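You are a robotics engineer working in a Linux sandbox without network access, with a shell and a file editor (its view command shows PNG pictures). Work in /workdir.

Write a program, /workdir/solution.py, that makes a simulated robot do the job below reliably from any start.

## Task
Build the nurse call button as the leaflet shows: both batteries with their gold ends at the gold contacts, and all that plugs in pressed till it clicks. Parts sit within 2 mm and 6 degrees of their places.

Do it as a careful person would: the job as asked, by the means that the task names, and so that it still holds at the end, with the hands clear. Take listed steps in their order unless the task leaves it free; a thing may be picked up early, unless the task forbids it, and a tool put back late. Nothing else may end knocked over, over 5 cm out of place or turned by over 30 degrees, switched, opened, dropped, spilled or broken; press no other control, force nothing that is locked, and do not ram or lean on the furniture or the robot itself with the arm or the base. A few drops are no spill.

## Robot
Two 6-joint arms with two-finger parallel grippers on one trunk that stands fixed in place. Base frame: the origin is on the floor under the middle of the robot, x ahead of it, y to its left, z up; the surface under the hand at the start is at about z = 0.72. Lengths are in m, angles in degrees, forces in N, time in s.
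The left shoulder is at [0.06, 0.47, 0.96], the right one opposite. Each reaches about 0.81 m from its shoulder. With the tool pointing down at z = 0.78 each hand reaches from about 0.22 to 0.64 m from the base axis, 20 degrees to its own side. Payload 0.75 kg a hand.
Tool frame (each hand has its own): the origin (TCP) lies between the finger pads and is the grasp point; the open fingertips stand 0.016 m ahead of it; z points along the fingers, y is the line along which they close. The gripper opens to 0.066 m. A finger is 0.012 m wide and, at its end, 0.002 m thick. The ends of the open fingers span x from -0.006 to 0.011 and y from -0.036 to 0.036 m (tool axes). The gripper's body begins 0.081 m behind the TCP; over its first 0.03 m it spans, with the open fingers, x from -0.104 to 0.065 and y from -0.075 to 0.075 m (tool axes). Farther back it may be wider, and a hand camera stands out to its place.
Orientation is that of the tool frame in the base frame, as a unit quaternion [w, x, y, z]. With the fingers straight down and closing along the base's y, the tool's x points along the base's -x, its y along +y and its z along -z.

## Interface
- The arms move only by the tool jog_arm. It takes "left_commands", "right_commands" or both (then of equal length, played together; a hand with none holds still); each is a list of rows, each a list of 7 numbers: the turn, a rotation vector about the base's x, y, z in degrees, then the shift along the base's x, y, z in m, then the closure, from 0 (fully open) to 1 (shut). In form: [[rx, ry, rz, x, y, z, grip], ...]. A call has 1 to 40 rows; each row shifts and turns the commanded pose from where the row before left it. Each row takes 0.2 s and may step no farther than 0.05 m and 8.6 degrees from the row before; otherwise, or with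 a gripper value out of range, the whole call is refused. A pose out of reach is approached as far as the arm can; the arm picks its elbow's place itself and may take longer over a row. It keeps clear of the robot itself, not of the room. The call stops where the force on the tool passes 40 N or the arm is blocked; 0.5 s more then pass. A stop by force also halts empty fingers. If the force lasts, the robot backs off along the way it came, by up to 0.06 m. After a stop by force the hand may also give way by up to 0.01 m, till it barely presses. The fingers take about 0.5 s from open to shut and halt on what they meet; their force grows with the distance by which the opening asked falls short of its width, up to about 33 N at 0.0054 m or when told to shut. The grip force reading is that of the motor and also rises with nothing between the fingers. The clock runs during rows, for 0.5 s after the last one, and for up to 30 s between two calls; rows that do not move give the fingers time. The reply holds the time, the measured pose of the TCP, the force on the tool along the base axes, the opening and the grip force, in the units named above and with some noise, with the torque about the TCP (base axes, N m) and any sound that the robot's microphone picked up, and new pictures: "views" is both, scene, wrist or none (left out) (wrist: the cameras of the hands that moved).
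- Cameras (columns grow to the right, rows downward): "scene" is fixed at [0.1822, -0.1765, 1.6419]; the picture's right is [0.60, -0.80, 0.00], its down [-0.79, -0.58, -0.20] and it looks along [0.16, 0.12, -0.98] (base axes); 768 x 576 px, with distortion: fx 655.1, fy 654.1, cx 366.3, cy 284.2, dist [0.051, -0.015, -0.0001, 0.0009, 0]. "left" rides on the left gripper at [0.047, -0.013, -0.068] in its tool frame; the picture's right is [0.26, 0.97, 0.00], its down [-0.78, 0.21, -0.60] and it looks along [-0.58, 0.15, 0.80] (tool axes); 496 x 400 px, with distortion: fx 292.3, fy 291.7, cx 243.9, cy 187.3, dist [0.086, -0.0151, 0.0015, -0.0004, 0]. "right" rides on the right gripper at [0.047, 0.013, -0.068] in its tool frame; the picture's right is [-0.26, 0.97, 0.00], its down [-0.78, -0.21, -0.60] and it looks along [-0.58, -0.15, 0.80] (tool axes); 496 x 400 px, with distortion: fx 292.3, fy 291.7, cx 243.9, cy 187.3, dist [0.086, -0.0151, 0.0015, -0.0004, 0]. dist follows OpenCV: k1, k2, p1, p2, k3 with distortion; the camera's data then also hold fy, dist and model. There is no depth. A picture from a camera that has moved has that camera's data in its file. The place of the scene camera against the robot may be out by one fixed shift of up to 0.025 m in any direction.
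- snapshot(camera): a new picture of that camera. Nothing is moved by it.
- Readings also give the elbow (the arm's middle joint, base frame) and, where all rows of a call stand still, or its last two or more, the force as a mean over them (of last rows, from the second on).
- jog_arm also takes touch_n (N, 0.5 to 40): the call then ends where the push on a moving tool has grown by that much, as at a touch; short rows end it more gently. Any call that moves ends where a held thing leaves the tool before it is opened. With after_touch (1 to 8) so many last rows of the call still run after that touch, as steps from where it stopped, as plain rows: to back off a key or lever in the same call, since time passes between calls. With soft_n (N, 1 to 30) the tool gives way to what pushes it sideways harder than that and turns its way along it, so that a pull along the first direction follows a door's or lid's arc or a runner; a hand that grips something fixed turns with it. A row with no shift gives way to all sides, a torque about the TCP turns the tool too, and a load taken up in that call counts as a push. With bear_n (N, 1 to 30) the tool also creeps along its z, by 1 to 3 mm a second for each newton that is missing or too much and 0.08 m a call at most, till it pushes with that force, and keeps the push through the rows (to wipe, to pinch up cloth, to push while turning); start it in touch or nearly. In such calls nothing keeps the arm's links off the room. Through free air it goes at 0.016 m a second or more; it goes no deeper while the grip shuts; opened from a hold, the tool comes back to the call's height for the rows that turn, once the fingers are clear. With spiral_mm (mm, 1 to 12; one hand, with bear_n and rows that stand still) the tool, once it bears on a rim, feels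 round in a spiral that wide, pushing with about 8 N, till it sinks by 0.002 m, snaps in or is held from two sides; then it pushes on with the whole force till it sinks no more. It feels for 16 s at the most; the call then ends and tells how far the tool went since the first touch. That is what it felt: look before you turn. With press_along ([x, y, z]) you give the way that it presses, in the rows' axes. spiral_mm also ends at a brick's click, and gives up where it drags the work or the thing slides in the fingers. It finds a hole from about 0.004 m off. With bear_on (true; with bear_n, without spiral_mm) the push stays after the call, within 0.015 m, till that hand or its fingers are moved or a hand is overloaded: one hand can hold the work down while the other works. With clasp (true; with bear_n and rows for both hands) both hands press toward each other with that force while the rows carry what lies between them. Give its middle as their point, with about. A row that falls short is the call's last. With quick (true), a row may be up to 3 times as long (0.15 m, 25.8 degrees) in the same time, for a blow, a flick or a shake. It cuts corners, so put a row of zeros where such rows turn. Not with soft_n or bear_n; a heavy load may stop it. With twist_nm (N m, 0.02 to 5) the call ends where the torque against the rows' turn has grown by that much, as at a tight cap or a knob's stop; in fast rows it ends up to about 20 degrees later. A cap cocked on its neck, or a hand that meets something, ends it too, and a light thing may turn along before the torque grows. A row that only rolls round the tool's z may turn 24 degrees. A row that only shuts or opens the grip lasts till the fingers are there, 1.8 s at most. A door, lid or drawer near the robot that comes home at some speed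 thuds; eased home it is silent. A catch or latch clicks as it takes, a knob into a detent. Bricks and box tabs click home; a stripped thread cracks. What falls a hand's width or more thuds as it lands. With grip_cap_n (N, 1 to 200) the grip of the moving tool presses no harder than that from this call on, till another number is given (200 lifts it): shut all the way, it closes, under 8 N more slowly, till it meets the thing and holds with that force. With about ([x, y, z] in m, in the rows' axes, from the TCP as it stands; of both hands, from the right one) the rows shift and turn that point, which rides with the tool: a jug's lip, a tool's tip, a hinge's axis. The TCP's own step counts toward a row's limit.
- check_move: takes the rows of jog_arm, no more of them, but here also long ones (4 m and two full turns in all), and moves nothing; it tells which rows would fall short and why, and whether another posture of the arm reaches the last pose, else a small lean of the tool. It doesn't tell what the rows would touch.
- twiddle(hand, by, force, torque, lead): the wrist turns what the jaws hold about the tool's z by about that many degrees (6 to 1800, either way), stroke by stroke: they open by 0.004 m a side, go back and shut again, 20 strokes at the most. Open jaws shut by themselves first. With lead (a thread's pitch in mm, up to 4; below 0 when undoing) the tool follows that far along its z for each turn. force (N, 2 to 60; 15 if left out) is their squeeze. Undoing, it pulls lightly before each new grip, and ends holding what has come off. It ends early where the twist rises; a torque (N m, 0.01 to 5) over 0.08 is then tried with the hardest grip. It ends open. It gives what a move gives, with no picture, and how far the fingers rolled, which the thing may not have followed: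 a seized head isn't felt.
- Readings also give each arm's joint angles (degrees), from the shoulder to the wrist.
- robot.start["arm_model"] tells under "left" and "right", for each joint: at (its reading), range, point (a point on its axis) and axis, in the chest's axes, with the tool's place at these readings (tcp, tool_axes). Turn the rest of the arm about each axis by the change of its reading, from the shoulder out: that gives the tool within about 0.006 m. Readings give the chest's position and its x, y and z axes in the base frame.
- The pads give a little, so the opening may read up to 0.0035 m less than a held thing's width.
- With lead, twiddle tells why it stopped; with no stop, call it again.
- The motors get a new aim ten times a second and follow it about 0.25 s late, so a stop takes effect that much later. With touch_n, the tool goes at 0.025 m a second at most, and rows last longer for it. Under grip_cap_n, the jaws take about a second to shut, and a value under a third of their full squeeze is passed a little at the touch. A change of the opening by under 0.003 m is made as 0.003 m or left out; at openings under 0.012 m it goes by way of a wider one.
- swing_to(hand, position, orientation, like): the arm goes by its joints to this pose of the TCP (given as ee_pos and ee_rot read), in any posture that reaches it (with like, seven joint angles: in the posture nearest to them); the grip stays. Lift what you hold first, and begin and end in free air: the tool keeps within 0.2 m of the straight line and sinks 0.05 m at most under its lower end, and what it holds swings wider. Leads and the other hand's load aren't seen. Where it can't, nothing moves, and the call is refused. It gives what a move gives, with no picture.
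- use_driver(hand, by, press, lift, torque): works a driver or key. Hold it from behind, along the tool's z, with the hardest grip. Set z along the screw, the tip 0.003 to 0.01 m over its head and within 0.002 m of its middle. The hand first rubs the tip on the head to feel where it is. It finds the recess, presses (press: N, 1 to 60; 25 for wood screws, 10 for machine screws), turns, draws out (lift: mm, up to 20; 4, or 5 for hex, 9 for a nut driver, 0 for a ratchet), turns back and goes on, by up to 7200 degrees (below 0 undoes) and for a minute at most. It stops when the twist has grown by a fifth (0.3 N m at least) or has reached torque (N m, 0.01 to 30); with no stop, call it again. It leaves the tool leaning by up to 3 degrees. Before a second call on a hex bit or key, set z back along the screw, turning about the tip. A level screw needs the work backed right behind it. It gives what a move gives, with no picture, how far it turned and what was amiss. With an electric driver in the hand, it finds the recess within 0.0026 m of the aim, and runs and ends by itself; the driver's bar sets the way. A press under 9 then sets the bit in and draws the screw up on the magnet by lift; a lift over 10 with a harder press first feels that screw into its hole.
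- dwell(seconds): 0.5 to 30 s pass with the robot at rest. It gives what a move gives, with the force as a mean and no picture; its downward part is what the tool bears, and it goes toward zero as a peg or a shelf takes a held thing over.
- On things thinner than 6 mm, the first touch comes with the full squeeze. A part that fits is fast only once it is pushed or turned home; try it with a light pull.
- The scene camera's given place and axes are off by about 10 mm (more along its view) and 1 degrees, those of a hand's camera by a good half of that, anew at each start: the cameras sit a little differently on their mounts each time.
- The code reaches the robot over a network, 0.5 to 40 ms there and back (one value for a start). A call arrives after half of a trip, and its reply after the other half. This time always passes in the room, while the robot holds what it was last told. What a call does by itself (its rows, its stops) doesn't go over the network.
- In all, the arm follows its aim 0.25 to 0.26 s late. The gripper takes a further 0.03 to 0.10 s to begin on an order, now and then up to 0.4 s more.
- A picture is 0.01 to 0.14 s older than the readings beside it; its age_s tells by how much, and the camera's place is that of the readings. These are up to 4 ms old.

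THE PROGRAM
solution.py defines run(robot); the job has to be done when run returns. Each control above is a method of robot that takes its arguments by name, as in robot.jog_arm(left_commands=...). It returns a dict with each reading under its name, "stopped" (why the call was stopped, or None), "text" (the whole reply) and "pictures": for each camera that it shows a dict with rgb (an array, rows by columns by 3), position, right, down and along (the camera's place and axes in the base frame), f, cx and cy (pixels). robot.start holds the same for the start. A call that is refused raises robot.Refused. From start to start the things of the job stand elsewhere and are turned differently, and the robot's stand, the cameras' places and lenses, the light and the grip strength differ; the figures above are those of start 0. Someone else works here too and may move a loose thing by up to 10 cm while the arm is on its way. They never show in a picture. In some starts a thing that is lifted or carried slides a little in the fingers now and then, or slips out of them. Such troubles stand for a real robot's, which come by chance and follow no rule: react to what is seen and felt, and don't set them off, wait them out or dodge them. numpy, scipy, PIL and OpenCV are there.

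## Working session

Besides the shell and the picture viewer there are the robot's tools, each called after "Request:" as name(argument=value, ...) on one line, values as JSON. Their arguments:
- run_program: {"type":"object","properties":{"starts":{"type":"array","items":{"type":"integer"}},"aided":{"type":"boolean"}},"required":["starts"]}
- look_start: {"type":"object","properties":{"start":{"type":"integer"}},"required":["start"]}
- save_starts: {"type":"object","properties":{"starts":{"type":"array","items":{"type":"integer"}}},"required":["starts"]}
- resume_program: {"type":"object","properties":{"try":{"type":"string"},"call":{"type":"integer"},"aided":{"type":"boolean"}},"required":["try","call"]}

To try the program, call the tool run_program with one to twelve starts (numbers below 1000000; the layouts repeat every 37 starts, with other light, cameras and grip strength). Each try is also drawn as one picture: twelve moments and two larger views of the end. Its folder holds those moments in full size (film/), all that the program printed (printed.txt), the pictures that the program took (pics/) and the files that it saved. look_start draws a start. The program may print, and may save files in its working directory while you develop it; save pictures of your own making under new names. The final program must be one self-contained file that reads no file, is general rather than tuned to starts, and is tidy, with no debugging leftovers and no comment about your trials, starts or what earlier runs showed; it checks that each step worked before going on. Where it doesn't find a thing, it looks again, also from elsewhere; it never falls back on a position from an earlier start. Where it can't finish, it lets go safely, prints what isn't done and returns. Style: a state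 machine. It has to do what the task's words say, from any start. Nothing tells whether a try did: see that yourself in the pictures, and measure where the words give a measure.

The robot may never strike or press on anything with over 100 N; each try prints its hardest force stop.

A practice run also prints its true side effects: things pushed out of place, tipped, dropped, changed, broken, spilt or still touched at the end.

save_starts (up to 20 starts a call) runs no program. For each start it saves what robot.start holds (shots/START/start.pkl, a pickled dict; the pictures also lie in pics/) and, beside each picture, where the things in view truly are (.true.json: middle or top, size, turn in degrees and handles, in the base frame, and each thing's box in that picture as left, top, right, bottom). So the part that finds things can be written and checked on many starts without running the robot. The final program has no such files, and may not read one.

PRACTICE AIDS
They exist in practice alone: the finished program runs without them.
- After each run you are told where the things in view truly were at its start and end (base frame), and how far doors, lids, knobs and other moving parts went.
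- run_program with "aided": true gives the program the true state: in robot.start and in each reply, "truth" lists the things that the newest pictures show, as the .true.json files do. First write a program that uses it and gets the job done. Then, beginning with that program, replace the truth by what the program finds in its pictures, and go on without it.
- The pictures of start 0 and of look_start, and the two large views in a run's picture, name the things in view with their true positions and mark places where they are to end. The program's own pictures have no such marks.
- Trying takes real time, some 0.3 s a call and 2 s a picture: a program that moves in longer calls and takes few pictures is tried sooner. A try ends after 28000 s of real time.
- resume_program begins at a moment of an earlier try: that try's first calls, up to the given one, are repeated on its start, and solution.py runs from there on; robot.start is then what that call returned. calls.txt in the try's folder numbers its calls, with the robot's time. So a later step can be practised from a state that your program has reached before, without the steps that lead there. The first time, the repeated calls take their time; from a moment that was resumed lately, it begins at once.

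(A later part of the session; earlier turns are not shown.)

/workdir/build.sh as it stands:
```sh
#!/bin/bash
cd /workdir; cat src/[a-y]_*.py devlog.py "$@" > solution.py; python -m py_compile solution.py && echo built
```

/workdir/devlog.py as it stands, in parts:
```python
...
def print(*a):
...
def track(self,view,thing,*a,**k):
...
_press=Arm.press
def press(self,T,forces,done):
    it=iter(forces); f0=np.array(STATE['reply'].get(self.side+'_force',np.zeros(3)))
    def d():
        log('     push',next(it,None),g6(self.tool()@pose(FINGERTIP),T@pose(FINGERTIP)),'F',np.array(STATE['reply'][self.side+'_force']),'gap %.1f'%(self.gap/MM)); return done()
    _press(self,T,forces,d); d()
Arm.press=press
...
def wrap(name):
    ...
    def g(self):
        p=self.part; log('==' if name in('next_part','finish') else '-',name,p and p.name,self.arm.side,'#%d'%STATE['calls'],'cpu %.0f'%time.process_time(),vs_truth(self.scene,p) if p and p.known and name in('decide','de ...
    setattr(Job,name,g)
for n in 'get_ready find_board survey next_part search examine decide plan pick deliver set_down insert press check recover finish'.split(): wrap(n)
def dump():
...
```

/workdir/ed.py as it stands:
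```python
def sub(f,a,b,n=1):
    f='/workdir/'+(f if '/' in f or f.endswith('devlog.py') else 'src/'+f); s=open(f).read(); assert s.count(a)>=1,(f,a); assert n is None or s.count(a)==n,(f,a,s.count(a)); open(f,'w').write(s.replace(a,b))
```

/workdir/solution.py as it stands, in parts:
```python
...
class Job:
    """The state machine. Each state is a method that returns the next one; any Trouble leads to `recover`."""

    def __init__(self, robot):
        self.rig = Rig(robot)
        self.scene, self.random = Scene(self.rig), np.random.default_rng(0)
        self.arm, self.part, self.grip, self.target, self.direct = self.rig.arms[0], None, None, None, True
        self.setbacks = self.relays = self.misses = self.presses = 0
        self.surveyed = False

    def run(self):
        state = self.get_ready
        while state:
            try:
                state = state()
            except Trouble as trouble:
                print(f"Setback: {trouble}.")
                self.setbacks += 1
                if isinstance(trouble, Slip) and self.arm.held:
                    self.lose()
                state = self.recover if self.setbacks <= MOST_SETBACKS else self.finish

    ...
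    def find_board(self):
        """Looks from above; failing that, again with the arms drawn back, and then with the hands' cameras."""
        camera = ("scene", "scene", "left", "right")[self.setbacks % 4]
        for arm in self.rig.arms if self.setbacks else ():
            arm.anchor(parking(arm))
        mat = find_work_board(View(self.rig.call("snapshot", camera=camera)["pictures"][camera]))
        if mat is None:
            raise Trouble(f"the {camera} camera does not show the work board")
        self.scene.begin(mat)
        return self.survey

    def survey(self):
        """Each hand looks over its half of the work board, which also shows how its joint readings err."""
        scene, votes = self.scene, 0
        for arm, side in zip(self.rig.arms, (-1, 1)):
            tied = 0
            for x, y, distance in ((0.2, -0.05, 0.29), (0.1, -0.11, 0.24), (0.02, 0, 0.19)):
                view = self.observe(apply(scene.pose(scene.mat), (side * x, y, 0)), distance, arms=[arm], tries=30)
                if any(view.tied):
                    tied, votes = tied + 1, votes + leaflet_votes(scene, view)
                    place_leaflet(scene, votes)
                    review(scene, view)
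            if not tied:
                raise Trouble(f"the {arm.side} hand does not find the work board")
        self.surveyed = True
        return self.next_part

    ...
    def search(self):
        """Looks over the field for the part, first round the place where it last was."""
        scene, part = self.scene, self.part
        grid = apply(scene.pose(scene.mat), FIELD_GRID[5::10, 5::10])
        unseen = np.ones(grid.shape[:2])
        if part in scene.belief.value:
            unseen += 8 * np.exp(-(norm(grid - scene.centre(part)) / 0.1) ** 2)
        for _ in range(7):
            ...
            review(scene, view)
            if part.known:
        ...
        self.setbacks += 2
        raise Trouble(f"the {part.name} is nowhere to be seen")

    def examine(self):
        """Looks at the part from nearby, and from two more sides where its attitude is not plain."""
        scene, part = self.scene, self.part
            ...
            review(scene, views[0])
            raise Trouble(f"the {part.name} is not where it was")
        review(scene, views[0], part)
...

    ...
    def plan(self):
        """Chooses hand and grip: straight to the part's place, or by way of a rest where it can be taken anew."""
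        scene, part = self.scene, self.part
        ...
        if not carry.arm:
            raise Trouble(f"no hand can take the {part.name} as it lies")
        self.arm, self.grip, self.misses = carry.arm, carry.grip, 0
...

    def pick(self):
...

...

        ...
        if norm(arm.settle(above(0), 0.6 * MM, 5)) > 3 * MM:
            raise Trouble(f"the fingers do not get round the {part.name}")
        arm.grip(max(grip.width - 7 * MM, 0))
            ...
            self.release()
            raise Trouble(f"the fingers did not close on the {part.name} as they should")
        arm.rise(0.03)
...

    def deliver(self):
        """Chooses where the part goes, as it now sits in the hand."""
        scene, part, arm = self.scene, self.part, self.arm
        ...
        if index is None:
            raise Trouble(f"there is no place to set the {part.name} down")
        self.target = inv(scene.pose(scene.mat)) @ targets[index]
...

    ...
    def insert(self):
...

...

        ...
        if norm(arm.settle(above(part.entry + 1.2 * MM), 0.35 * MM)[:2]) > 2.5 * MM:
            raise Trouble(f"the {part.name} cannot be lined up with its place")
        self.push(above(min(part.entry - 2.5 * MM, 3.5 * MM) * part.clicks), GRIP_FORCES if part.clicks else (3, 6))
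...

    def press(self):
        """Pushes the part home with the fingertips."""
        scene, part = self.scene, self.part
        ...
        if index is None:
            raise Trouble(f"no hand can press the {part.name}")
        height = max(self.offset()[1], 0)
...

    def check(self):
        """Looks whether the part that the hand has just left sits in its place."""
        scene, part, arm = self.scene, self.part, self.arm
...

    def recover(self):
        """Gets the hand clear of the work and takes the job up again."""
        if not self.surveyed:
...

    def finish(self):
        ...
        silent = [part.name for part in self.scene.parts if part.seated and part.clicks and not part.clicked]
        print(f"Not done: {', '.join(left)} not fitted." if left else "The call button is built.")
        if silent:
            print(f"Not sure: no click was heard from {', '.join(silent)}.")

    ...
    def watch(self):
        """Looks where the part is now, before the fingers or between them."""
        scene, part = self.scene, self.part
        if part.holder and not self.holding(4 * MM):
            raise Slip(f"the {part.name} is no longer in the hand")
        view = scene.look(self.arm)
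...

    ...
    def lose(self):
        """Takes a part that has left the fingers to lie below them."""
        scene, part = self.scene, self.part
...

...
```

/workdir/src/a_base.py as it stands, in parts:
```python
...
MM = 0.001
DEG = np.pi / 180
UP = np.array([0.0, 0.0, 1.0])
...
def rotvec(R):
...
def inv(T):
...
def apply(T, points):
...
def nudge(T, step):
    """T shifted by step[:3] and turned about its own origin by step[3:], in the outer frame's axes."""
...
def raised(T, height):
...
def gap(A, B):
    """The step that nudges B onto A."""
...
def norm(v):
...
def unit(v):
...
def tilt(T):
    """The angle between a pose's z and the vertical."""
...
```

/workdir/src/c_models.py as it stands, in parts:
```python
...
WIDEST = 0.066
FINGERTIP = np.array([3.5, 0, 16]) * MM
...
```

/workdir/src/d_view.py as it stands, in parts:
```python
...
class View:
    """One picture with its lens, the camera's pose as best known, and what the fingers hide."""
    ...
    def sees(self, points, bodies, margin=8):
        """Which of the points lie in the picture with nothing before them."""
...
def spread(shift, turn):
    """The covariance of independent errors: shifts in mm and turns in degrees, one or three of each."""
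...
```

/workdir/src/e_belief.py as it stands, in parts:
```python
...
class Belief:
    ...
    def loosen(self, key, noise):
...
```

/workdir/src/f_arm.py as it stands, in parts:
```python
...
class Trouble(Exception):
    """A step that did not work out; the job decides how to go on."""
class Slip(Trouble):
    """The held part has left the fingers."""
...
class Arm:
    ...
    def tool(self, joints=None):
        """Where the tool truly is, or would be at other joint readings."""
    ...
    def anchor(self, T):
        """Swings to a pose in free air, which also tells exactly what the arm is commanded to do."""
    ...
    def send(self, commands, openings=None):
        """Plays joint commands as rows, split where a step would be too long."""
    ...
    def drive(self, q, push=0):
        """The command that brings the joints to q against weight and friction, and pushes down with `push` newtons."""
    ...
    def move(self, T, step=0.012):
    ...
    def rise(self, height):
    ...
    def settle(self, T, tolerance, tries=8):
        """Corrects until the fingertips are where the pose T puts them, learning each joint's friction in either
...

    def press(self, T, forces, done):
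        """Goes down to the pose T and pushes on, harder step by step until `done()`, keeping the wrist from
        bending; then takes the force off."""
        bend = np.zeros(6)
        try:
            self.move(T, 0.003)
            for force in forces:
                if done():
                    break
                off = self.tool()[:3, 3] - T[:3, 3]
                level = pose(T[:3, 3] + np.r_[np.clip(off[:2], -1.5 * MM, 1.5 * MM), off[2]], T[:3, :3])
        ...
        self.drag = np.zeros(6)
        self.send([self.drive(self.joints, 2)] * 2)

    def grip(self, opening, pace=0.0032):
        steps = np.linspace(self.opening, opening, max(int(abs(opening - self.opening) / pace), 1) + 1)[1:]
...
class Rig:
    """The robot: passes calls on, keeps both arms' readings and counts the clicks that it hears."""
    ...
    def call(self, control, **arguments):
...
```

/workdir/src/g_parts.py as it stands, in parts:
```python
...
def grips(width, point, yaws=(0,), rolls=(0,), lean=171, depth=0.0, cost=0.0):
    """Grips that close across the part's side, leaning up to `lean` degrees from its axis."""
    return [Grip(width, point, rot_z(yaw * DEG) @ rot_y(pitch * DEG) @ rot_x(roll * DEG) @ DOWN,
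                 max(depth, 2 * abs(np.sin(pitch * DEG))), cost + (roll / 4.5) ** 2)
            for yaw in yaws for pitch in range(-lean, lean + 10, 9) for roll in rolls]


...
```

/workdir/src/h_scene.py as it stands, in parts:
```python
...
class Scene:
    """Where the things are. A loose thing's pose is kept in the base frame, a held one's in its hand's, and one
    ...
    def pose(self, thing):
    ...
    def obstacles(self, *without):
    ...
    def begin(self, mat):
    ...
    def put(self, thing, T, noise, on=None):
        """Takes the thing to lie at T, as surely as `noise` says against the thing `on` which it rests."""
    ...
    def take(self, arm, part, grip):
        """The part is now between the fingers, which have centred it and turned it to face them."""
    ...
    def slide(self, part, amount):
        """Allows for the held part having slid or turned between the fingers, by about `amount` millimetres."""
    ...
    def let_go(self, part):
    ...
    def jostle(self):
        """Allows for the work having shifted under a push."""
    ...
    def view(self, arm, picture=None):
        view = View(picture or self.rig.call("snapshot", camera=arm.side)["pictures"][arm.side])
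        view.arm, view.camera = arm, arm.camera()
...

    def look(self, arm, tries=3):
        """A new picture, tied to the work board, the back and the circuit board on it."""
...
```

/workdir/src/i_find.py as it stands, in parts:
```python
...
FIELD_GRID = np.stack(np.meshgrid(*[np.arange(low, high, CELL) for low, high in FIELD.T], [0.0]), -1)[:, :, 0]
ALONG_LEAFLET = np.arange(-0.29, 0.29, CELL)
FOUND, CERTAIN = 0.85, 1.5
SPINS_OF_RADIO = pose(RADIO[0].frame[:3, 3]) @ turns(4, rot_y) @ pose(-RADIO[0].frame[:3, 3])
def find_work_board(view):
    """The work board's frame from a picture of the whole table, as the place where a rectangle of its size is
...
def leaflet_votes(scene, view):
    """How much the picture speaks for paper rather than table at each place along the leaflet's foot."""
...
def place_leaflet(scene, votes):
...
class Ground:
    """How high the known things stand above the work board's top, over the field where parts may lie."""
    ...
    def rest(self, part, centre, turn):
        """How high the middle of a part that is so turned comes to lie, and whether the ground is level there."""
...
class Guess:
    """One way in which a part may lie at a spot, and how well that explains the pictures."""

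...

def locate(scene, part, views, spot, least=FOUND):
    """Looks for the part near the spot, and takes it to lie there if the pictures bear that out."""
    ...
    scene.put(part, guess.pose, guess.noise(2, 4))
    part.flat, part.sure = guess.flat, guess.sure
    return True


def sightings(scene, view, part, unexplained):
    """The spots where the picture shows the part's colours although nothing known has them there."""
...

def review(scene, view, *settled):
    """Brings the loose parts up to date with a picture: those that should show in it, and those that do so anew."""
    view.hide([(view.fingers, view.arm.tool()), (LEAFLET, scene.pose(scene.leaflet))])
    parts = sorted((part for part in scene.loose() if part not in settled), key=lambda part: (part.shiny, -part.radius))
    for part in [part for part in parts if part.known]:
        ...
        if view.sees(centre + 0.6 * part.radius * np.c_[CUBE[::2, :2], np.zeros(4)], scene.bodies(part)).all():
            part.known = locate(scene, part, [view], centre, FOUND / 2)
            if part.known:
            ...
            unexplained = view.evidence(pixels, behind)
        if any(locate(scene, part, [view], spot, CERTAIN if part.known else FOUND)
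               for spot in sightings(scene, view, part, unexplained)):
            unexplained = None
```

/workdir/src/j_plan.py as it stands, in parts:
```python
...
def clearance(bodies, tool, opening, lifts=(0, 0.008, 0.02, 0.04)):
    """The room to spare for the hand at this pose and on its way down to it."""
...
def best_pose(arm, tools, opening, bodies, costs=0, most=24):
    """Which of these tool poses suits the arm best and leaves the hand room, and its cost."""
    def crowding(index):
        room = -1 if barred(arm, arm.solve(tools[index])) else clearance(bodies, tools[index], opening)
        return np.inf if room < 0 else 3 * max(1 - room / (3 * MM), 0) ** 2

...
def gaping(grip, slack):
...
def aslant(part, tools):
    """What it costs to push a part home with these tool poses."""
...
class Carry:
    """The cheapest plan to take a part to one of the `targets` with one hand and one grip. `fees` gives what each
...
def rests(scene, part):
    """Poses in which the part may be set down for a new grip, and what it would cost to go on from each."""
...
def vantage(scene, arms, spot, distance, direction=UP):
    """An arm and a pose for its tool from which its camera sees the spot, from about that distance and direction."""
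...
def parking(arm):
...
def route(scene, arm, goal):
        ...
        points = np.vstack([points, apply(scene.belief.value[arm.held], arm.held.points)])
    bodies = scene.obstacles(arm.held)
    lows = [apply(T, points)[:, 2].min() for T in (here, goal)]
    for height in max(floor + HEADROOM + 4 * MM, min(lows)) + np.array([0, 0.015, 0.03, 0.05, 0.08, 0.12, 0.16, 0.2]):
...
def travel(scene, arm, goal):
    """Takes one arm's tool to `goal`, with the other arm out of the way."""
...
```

```bash
cd /workdir && cp -r src src_v14 && python - <<'E'
from ed import sub
# ---- arm.press reports force and progress
sub('f_arm.py','''    def press(self, T, forces, done):
        """Goes down to the pose T and pushes on, harder step by step until `done()`, keeping the wrist from
        bending; then takes the force off."""
        bend = np.zeros(6)
        try:
            self.move(T, 0.003)
            for force in forces:
                if done():
                    break
''','''    def press(self, T, forces, enough):
        """Goes down to the pose T and pushes on, harder step by step and keeping the wrist from bending, until
        `enough(heights)` for the fingertips' heights over T so far; then takes the force off. Returns the heights."""
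        bend, heights = np.zeros(6), []
        try:
            self.move(T, 0.003)
            for force in forces:
                heights.append(apply(self.tool() - T, FINGERTIP)[2])
                if enough(heights):
                    break
''')
sub('f_arm.py','''        self.send([self.drive(self.joints, 2)] * 2)
''','''        self.send([self.drive(self.joints, 2)] * 2)
        return heights
''')
sub('g_parts.py','cost + (roll / 4.5) ** 2','cost + (roll / 3.8) ** 2')
sub('j_plan.py','3 * max(1 - room / (3 * MM), 0) ** 2','3 * max(1 - room / (5 * MM), 0) ** 2')
sub('j_plan.py','''    bodies = scene.obstacles(arm.held)
''','''    bodies = scene.obstacles(arm.held, *[part for part in scene.parts if part.seated and part.host is arm.held])
''')
sub('i_find.py','FOUND, CERTAIN = 0.85, 1.5','LIKELY, FOUND, CERTAIN = 0.5, 0.85, 1.5')
sub('i_find.py','def locate(scene, part, views, spot, least=FOUND):','def locate(scene, part, views, spot, least):')
sub('i_find.py','part.flat, part.sure = guess.flat, guess.sure','part.flat, part.sure = guess.flat, guess.sure and guess.merit > FOUND')
sub('i_find.py','''def review(scene, view, *settled):
    """Brings the loose parts up to date with a picture: those that should show in it, and those that do so anew."""
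''','''def review(scene, view, settled=None, sought=None):
    """Brings the loose parts up to date with a picture: those that should show in it, and those that do so anew.
    The `settled` part is left as it is; for the `sought` one a faint likeness will do."""
''')
sub('i_find.py','if part not in settled)','if part is not settled)')
sub('i_find.py','centre, FOUND / 2)','centre, LIKELY)')
sub('i_find.py','''        if any(locate(scene, part, [view], spot, CERTAIN if part.known else FOUND)
               for spot in sightings(scene, view, part, unexplained)):
''','''        least = CERTAIN if part.known else LIKELY if part is sought else FOUND
        if any(locate(scene, part, [view], spot, least) for spot in sightings(scene, view, part, unexplained)):
''')
E
cat > src/k_job.py <<'E'


# ---------------------------------------------------------------- the job

MOST_SETBACKS = 16
GRIP_FORCES, FINGERTIP_FORCES = (4, 8, 12, 16, 19, 22, 25, 27), (5, 10, 15, 19, 23, 26, 29, 32)
PRESS_OPENING = 8 * MM
# Where a part is aimed at one attempt after the other, in the tool's axes; a hand's camera judges x least well.
AIMS = np.array([(0, 0, 0), (-0.7, 0, 0), (1.2, 0, 0), (-1.6, 0, 0), (0, 1, 0), (0, -1, 0)]) * MM


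def on_rim(heights):
    """Whether three steps of force have not brought a part any deeper."""
    return len(heights) == 4 and heights[0] - heights[-1] < 0.9 * MM and heights[-1] > -2.2 * MM


def perched(heights):
    """Whether after three steps of force the fingertips are still too high for a part that is in its place."""
    return len(heights) > 3 and heights[-1] > 5.5 * MM


class Job:
    """The state machine. Each state is a method that returns the next one; any Trouble leads to `recover`."""

    def __init__(self, robot):
        self.rig = Rig(robot)
        self.scene, self.random = Scene(self.rig), np.random.default_rng(0)
        self.arm, self.part, self.grip, self.target, self.direct = self.rig.arms[0], None, None, None, True
        self.setbacks = self.relays = self.misses = self.touches = 0
        self.surveyed = False
        self.cover = self.scene.parts[-1].host
        self.to_inspect = self.scene.parts[:self.scene.parts.index(self.cover)]

    def run(self):
        state = self.get_ready
        while state:
            try:
                state = state()
            except Trouble as trouble:
                print(f"Setback: {trouble}.")
                self.setbacks += 1
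                if isinstance(trouble, Slip) and self.arm.held:
                    self.lose()
                state = self.recover if self.setbacks <= MOST_SETBACKS else self.finish

    # ---- states

    def get_ready(self):
        for arm in self.rig.arms:
            self.scene.view(arm, self.rig.robot.start["pictures"][arm.side])
        return self.find_board

    def find_board(self):
        """Looks from above; failing that, again with the arms drawn back, and then with the hands' cameras."""
        camera = ("scene", "scene", "left", "right")[self.setbacks % 4]
        for arm in self.rig.arms if self.setbacks else ():
            arm.anchor(parking(arm))
        mat = find_work_board(View(self.rig.call("snapshot", camera=camera)["pictures"][camera]))
        if mat is None:
            raise Trouble(f"the {camera} camera does not show the work board")
        self.scene.begin(mat)
        return self.survey

    def survey(self):
        """Each hand looks over its half of the work board, which also shows how its joint readings err."""
        scene, votes = self.scene, 0
        for arm, side in zip(self.rig.arms, (-1, 1)):
            tied = 0
            for x, y, distance in ((0.2, -0.05, 0.29), (0.1, -0.11, 0.24), (0.02, 0, 0.19)):
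                view = self.observe(apply(scene.pose(scene.mat), (side * x, y, 0)), distance, arms=[arm], tries=30)
                if any(view.tied):
                    tied, votes = tied + 1, votes + leaflet_votes(scene, view)
                    place_leaflet(scene, votes)
                    review(scene, view)
            if not tied:
                raise Trouble(f"the {arm.side} hand does not find the work board")
        self.surveyed = True
        return self.next_part

    def next_part(self):
        """Takes up the leaflet's next part; before the cover, each part that it will hide is checked once more."""
        part = next((part for part in self.scene.parts if not part.seated), None)
        inspect = part is self.cover and len(self.to_inspect) > 0
        if inspect:
            part = self.to_inspect.pop(0)
            part.seated = False
        if part is not self.part or inspect:
            self.part, self.setbacks, self.relays, self.touches = part, 0, 0, 0
        return self.finish if part is None else self.inspect if inspect else self.examine if part.known else self.search

    def search(self):
        """Looks over the field for the part, first round the place where it last was."""
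        scene, part = self.scene, self.part
        grid = apply(scene.pose(scene.mat), FIELD_GRID[5::10, 5::10])
        unseen = np.ones(grid.shape[:2])
        if part in scene.belief.value:
            unseen += 8 * np.exp(-(norm(grid - scene.centre(part)) / 0.1) ** 2)
        for glance in range(8):
            best = cv2.GaussianBlur(unseen, (0, 0), 3, borderType=cv2.BORDER_CONSTANT).argmax()
            view = self.observe(grid.reshape(-1, 3)[best], 0.21, self.askew(0.25))
            review(scene, view, sought=part if glance + self.setbacks > 2 else None)
            if part.known:
                return self.examine
            unseen[view.sees(grid.reshape(-1, 3), scene.bodies(), 25).reshape(unseen.shape)] *= 0.05
        part.ruled_out.clear()
        self.setbacks += 2
        raise Trouble(f"the {part.name} is nowhere to be seen")

    def examine(self):
        """Looks at the part from nearby, and from two more sides where its attitude is not plain."""
        scene, part = self.scene, self.part
        spot, distance = scene.centre(part), 0.125 + part.radius
        views = [self.observe(spot, distance, self.askew(0.12 * min(self.setbacks, 3)))]
        part.known = locate(scene, part, views, spot, LIKELY)
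        review(scene, views[0], part if part.known else None)
        T = scene.pose(part)
        if norm(scene.centre(part) - spot) > 0.025:
            return self.examine
        if part.known and (part.shiny or not part.sure or tilt(T) > 20 * DEG):
            lying = 20 * DEG < tilt(T) < 160 * DEG
            axis = np.cross(UP, T[:3, 1]) + 0.1 * T[:3, 2] if part.shiny else T[:3, 2 if lying else 0]
            views += [self.observe(scene.centre(part), distance, UP + side * unit(axis * (1, 1, 0))) for side in (-0.85, 0.85)]
            part.known = locate(scene, part, views, scene.centre(part), (LIKELY + FOUND) / 2)
        if not part.known:
            part.ruled_out.append(spot)
            raise Trouble(f"the {part.name} is not where it was")
        scene.track(views[-1], part)
        return self.decide

    def decide(self):
        """Is the part home, in its place but askew or not yet pushed home, or still to be fetched?"""
        part = self.part
        aside, height, lean, turn = self.offset()
        part.clicked &= aside < 6 * MM
        if part.clicked:
            part.seated = abs(turn) < 3.2 * DEG or not part.topples or self.touches >= 3
        elif not part.clicks:
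            part.seated = aside < 1.6 * MM and height < 2 * MM and max(lean, abs(turn)) < 4 * DEG
        elif aside < 3 * MM and height < part.entry - 0.5 * MM and max(lean, abs(turn)) < 15 * DEG:
            part.seated = self.touches >= 5
            return self.next_part if part.seated else self.press
        return self.next_part if part.seated else self.plan

    def plan(self):
        """Chooses hand and grip: straight to the part's place, or by way of a rest where it can be taken anew."""
        scene, part = self.scene, self.part
        luck = functools.partial(self.random.exponential, 0.4 * min(self.setbacks, 5))
        doubt, detour = 0 if part.flat or part.clicked else 2.5, 2 + 4 * self.relays
        carry = Carry(scene, part, scene.seat(part) @ part.alike, lambda tools: aslant(part, tools) + doubt, luck)
        self.direct, self.touches = True, self.touches + 1 if part.clicked else 0
        if carry.cost > detour + 3 and not part.clicked:
            targets, fees = rests(scene, part)
            relay = Carry(scene, part, targets, lambda tools: fees + detour, luck, carry.cost)
            if relay.arm:
                carry, self.direct = relay, False
        if not carry.arm:
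            raise Trouble(f"no hand can take the {part.name} as it lies")
        self.arm, self.grip, self.misses = carry.arm, carry.grip, 0
        scene.belief.value[part] = scene.pose(part) @ carry.spin
        return self.pick

    def pick(self):
        scene, part, arm, grip = self.scene, self.part, self.arm, self.grip

        def above(height):
            return raised(scene.pose(part) @ grip.tool, height)

        top = apply(scene.pose(part), part.points)[:, 2].max() - apply(above(0), FINGERTIP)[2]
        arm.opening = WIDEST
        travel(scene, arm, above(top + 0.035))
        self.watch()
        openings = [gaping(grip, slack * MM) for slack in (7, 5, 3.5)]
        arm.opening = next((o for o in openings if clearance(scene.obstacles(part), above(0), o) > MM), openings[-1])
        arm.move(above(top + 0.007))
        self.watch()
        arm.settle(above(top + 0.003), 0.9 * MM)
        arm.move(above(0), 0.004)
        if norm(arm.settle(above(0), 0.6 * MM, 5)) > 3 * MM:
            raise Trouble(f"the fingers do not get round the {part.name}")
        arm.grip(max(grip.width - 7 * MM, 0))
        scene.take(arm, part, grip)
        if not self.holding():
            self.release()
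            raise Trouble(f"the fingers did not close on the {part.name} as they should")
        if part.clicked:
            return self.straighten
        arm.rise(0.03)
        return self.deliver

    def straighten(self):
        """Turns a part that has clicked in askew, without lifting it."""
        scene, part = self.scene, self.part
        try:
            self.arm.move(nudge(scene.pose(part), np.r_[0, 0, 0, -UP * self.offset()[3]]) @ inv(scene.belief.value[part]))
        finally:
            self.release()
        return self.check

    def deliver(self):
        """Chooses where the part goes, as it now sits in the hand."""
        scene, part, arm = self.scene, self.part, self.arm
        self.watch()
        hold, opening, bodies = inv(scene.belief.value[part]), gaping(self.grip, 1.5 * MM), scene.obstacles(part)
        if self.direct and self.misses < len(AIMS):
            tools = scene.seat(part) @ part.alike @ hold
            index, _ = best_pose(arm, tools, opening, bodies, aslant(part, tools))
            if index is not None:
                self.target = part.alike[index]
                return self.approach
        targets, fees = rests(scene, part)
        index, _ = best_pose(arm, targets @ hold, opening, bodies, fees, 400)
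        if index is None:
            raise Trouble(f"there is no place to set the {part.name} down")
        self.target = inv(scene.pose(scene.mat)) @ targets[index]
        return self.set_down

    def set_down(self):
        scene, arm = self.scene, self.arm

        def above(height):
            return raised(scene.pose(scene.mat) @ self.target, height) @ inv(scene.belief.value[self.part])

        travel(scene, arm, above(0.015))
        self.watch()
        arm.settle(above(0.004), MM, 3)
        arm.press(above(0), (2,), lambda heights: False)
        self.release()
        self.relays += 1
        self.setbacks += 1
        return self.examine

    def approach(self):
        travel(self.scene, self.arm, self.over_place(self.part.entry + 0.028))
        self.watch()
        return self.insert

    def insert(self):
        """Lines the part up with its place and pushes it in; where it meets the rim, aims anew."""
        part, arm = self.part, self.arm
        arm.move(self.over_place(part.entry + 0.005), 0.006)
        self.watch()
        if norm(arm.settle(self.over_place(part.entry + 1.2 * MM), 0.35 * MM)[:2]) > 2.5 * MM:
            self.misses += 1
            raise Trouble(f"the {part.name} cannot be lined up with its place")
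        forces = (3, 6) if not part.clicks else GRIP_FORCES[:5] if part.topples else GRIP_FORCES
        missed = self.push(self.over_place(min(part.entry - 2.5 * MM, 3.5 * MM) * part.clicks), forces, on_rim)
        if not part.clicked and not missed:
            self.watch()
            missed = self.offset()[1] > min(part.entry * 0.7 if part.clicks else 3 * MM, 4.5 * MM)
        if part.clicked or not missed:
            self.release()
            return self.check
        self.misses += 1
        if self.misses == len(AIMS):
            raise Trouble(f"the {part.name} does not go in")
        return self.insert

    def press(self):
        """Pushes the part home with the fingertips."""
        scene, part = self.scene, self.part
        x = (0, 0.55, -0.45)[self.touches % 3] * part.radius * (not part.topples)
        top = part.points[norm(part.points[:, :2]) > 0.49 * PRESS_OPENING, 2].max()
        touches = np.array([grip.tool for grip in grips(0, (x / MM, 0, top / MM), range(0, 360, 15), lean=54)])
        tools, bodies = scene.seat(part) @ touches, scene.obstacles(part)
        (index, _), arm = min(((best_pose(arm, tools, PRESS_OPENING, bodies, aslant(part, tools), 200), arm)
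                               for arm in self.rig.arms), key=lambda option: option[0][1])
        self.touches += 1
        if index is None:
            raise Trouble(f"no hand can press the {part.name}")
        height = max(self.offset()[1], 0)
        self.arm, arm.opening = arm, PRESS_OPENING
        travel(scene, arm, raised(tools[index], height + 0.018))
        scene.look(arm)
        arm.settle(raised(scene.seat(part) @ touches[index], height + 0.007), 0.6 * MM)
        stuck = self.push(scene.seat(part) @ touches[index], FINGERTIP_FORCES, perched)
        arm.rise(0.03)
        if stuck and not part.clicked:
            scene.put(part, raised(scene.seat(part), part.entry), spread(1.5, 4), part.host)
            raise Trouble(f"the {part.name} stands too high to be pushed home")
        return self.check

    def check(self):
        """Looks whether the part that the hand has just left sits in its place."""
        self.arm.grip(WIDEST, 0.03)
        return self.decide if self.seen_in_place(self.scene.look(self.arm)) else self.inspect

    def inspect(self):
        """The same from above, and if need be from other sides."""
        part = self.part
        if part.clicked:
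            self.scene.put(part, self.scene.seat(part), spread(0.5, 1), part.host)
        for slant in (0, 0.25, 0.35):
            if self.seen_in_place(self.observe(self.scene.centre(part), 0.11 + part.radius, self.askew(slant))):
                return self.decide
        return self.examine

    def recover(self):
        """Gets the hand clear of the work and takes the job up again."""
        if not self.surveyed:
            return self.find_board
        arm = self.arm
        low = self.scene.pose(self.scene.mat)[2, 3] + 0.06 - apply(arm.tool(), FINGERTIP)[2]
        if low > 0:
            arm.rise(min(low, 0.015) if arm.held else low)
        return self.deliver if arm.held else self.next_part

    def finish(self):
        for step in (self.put_away, *[functools.partial(park, self.scene, arm) for arm in self.rig.arms]):
            for _ in range(3 * self.surveyed):
                try:
                    step()
                    break
                except Trouble as trouble:
                    print(f"Setback: {trouble}.")
        left = [part.name for part in self.scene.parts if not part.seated]
        silent = [part.name for part in self.scene.parts if part.seated and part.clicks and not part.clicked]
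        print(f"Not done: {', '.join(left)} not fitted." if left else "The call button is built.")
        if silent:
            print(f"Not sure: no click was heard from {', '.join(silent)}.")

    # ---- steps that the states share

    def observe(self, spot, distance, direction=UP, arms=None, tries=4):
        self.arm, tool = vantage(self.scene, arms or self.rig.arms, spot, distance, direction)
        self.arm.opening = WIDEST
        travel(self.scene, self.arm, tool)
        return self.scene.survey(self.arm, tries)

    def askew(self, amount):
        return UP + self.random.normal(0, amount, 3) * (1, 1, 0)

    def watch(self):
        """Looks where the part is now, before the fingers or between them."""
        scene, part = self.scene, self.part
        if part.holder and not self.holding(4 * MM):
            raise Slip(f"the {part.name} is no longer in the hand")
        view = scene.look(self.arm)
        for amount in (0.7, 4):
            if part.holder:
                scene.slide(part, amount)
            else:
                scene.belief.loosen(part, spread((amount, amount, amount / 3), (0, 0, amount)))
            if scene.track(view, part, 10).good:
                return
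        if not part.holder:
            raise Trouble(f"the {part.name} is not where it was")

    def seen_in_place(self, view):
        scene, part = self.scene, self.part
        home = part.clicked or not part.clicks
        height = 0 if home else np.clip(self.offset()[1], 0, part.entry)
        noise = spread((0.6, 0.6, 1 if part.clicked else 2), (1.5, 1.5, 4) if home else 3)
        scene.put(part, raised(scene.seat(part), height), noise, part.host)
        part.flat = part.sure = False
        return scene.track(view, part, 10).good

    def holding(self, tolerance=2.2 * MM):
        return abs(self.arm.gap + 1.1 * MM - self.grip.width) < tolerance

    def offset(self):
        """How far the part is beside and above its place, and how far it leans and is turned from it."""
        part, T = self.part, self.scene.pose(self.part)
        seats = self.scene.seat(part) @ part.alike
        seat = seats[np.argmax((seats[:, :3, :3] * T[:3, :3]).sum((1, 2)))]
        shift = apply(T - seat, part.centre)
        turn = seat[:3, :3].T @ gap(T, seat)[3:]
        if len(part.alike) > 4:
            turn -= unit(rotvec(part.alike[1])) * (unit(rotvec(part.alike[1])) @ turn)
        turn = seat[:3, :3] @ turn
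        return norm(shift[:2]), shift[2], norm(turn[:2]), turn[2]

    def over_place(self, height):
        """The tool's pose that holds the part so high over its place."""
        scene, part = self.scene, self.part
        return raised(scene.seat(part) @ self.target, height) @ inv(scene.belief.value[part]) @ pose(AIMS[self.misses])

    def push(self, T, forces, stuck):
        """Pushes until there is a click or the heights show the part to be `stuck`, which is returned."""
        clicks = self.rig.clicks
        try:
            return stuck(self.arm.press(T, forces, lambda heights: self.rig.clicks > clicks or stuck(heights)))
        finally:
            self.part.clicked |= self.rig.clicks > clicks
            self.scene.jostle()

    def release(self):
        self.scene.let_go(self.part)
        self.arm.grip(gaping(self.grip, 2.5 * MM))
        self.arm.rise(0.032)

    def lose(self):
        """Takes a part that has left the fingers to lie below them."""
        scene, part = self.scene, self.part
        centre, turn = scene.centre(part), scene.pose(part)[:3, :3]
        centre[2] = min(centre[2], Ground(scene, part).rest(part, centre, turn)[0])
        scene.put(part, pose(centre - turn @ part.centre, turn), spread(5, 5))

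    def put_away(self):
        if self.arm.held:
            self.direct = False
            self.deliver()()


def run(robot):
    Job(robot).run()
E
python - <<'E'
from ed import sub
sub('devlog.py','''def press(self,T,forces,done):
    it=iter(forces); f0=np.array(STATE['reply'].get(self.side+'_force',np.zeros(3)))
    def d():''','''def press(self,T,forces,done):
    it=iter(forces)
    def d(h):''')
sub('devlog.py','return done()\n    _press(self,T,forces,d); d()','return h and done(h)\n    h=_press(self,T,forces,d); d([]); return h')
sub('devlog.py','/(MM,MM,DEG)','/(MM,MM,DEG,DEG)')
sub('devlog.py','set_down insert press check','set_down approach straighten inspect insert press check')
E
./build.sh; cat t2.py | head -30
```

```text
built
exec(open('dev.py').read())
from truth import truth
NAMES={'circuit board':'circuit board','round buzzer':'buzzer','signal lamp':'lamp','radio module':'radio','push switch':'switch','battery cell':'battery','call unit cover':'cover','lamp lens':'lens','round call key':'key'}
class R: pass
def setup(s):
    r=R(); r.start=pickle.load(open(f'shots/{s}/start.pkl','rb')); job=Job(r); sc=job.scene; T=truth(s); b=[t for t in T if 'back' in t['name']][0]
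    U=pose((*b['centre'][:2],.729),rot_z(b['yaw']*DEG)); sc.begin(U)
    for t in T:
        if 'leaflet' in t['name']: sc.leaflet.place=pose(apply(inv(U),t['centre'])*(1,1,0))
        if t['name'] in NAMES:
            p=[p for p in sc.parts if p.name==NAMES[t['name']] and not p.known][0]; tl=t['tilt'] if p.name!='battery' else 0
            sc.put(p,pose(t['centre'],rot_z(t['yaw']*DEG)@rot_y(tl*DEG))@pose(-p.centre),spread(1,1)); p.flat=tl%90<3
    return job
if __name__=='__main__':
  for s in map(int,sys.argv[1:]):
    job=setup(s); sc=job.scene; out=[]; t0=time.time(); luck=functools.partial(job.random.exponential,0)
    for p in sc.parts:
        if p.known:
            c=Carry(sc,p,sc.seat(p)@p.alike,lambda tools:aslant(p,tools)+2.5*(not p.flat),luck); o=p.name[:4]+('*' if tilt(sc.pose(p))>.1 else '')+(' --' if not c.arm else ' %s%d %.0f'%(c.arm.side[0],lean(c.grip.tool)/DEG,c.cost))
            if c.cost>5:
                tg,fees=rests(sc,p); r=Carry(sc,p,tg,lambda t:fees+2,luck,c.cost)
                if r.arm: o+=' R%s %.0f'%(r.arm.side[0],r.cost)
            out.append(o)
        sc.put(p,sc.seat(p),spread(1,1)); p.seated=True
    print(s,' | '.join(out),'%.0fs'%(time.time()-t0),flush=True)
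```

```bash
cd /workdir && python - <<'E'
from ed import sub
sub('k_job.py','''        part.known = locate(scene, part, views, spot, LIKELY)
        review(scene, views[0], part if part.known else None)
        T = scene.pose(part)
        if norm(scene.centre(part) - spot) > 0.025:
            return self.examine
        if part.known and (part.shiny or not part.sure or tilt(T) > 20 * DEG):
''','''        part.known = locate(scene, part, views, spot, LIKELY)
        T = scene.pose(part)
        if part.known and (part.shiny or not part.sure or tilt(T) > 20 * DEG):
''')
sub('k_job.py','''            part.ruled_out.append(spot)
            raise Trouble(f"the {part.name} is not where it was")
        scene.track(views[-1], part)
''','''            part.ruled_out.append(spot)
            review(scene, views[0])
            raise Trouble(f"the {part.name} is not where it was")
        scene.track(views[-1], part)
        review(scene, views[0], part)
''')
sub('k_job.py','''        elif aside < 3 * MM and height < part.entry - 0.5 * MM and max(lean, abs(turn)) < 15 * DEG:
            part.seated = self.touches >= 5
            return self.next_part if part.seated else self.press
''','''        elif aside < 3 * MM and height < part.entry and max(lean, abs(turn)) < 15 * DEG and not self.perched:
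            if self.touches < 4:
                return self.press
            part.seated = height < 2 * MM
''')
sub('k_job.py','''        self.surveyed = False
''','''        self.surveyed = self.perched = False
''')
sub('k_job.py','''        self.arm, self.grip, self.misses = carry.arm, carry.grip, 0
''','''        self.arm, self.grip, self.misses, self.perched = carry.arm, carry.grip, 0, False
''')
sub('k_job.py','''        stuck = self.push(scene.seat(part) @ touches[index], FINGERTIP_FORCES, perched)
        arm.rise(0.03)
        if stuck and not part.clicked:
''','''        self.perched = self.push(scene.seat(part) @ touches[index], FINGERTIP_FORCES, too_high) and not part.clicked
        arm.rise(0.03)
        if self.perched:
''')
sub('k_job.py','def perched(heights)','def too_high(heights)')
sub('k_job.py','''        arm = self.arm
        low =''','''        arm = self.arm
        if arm.held and arm.held.clicked:
            self.scene.let_go(arm.held)
        if not arm.held and arm.opening < arm.gap - 2 * MM:
            arm.grip(min(arm.gap + 6 * MM, WIDEST))
        low =''')
E
./build.sh
```

```text
built
```

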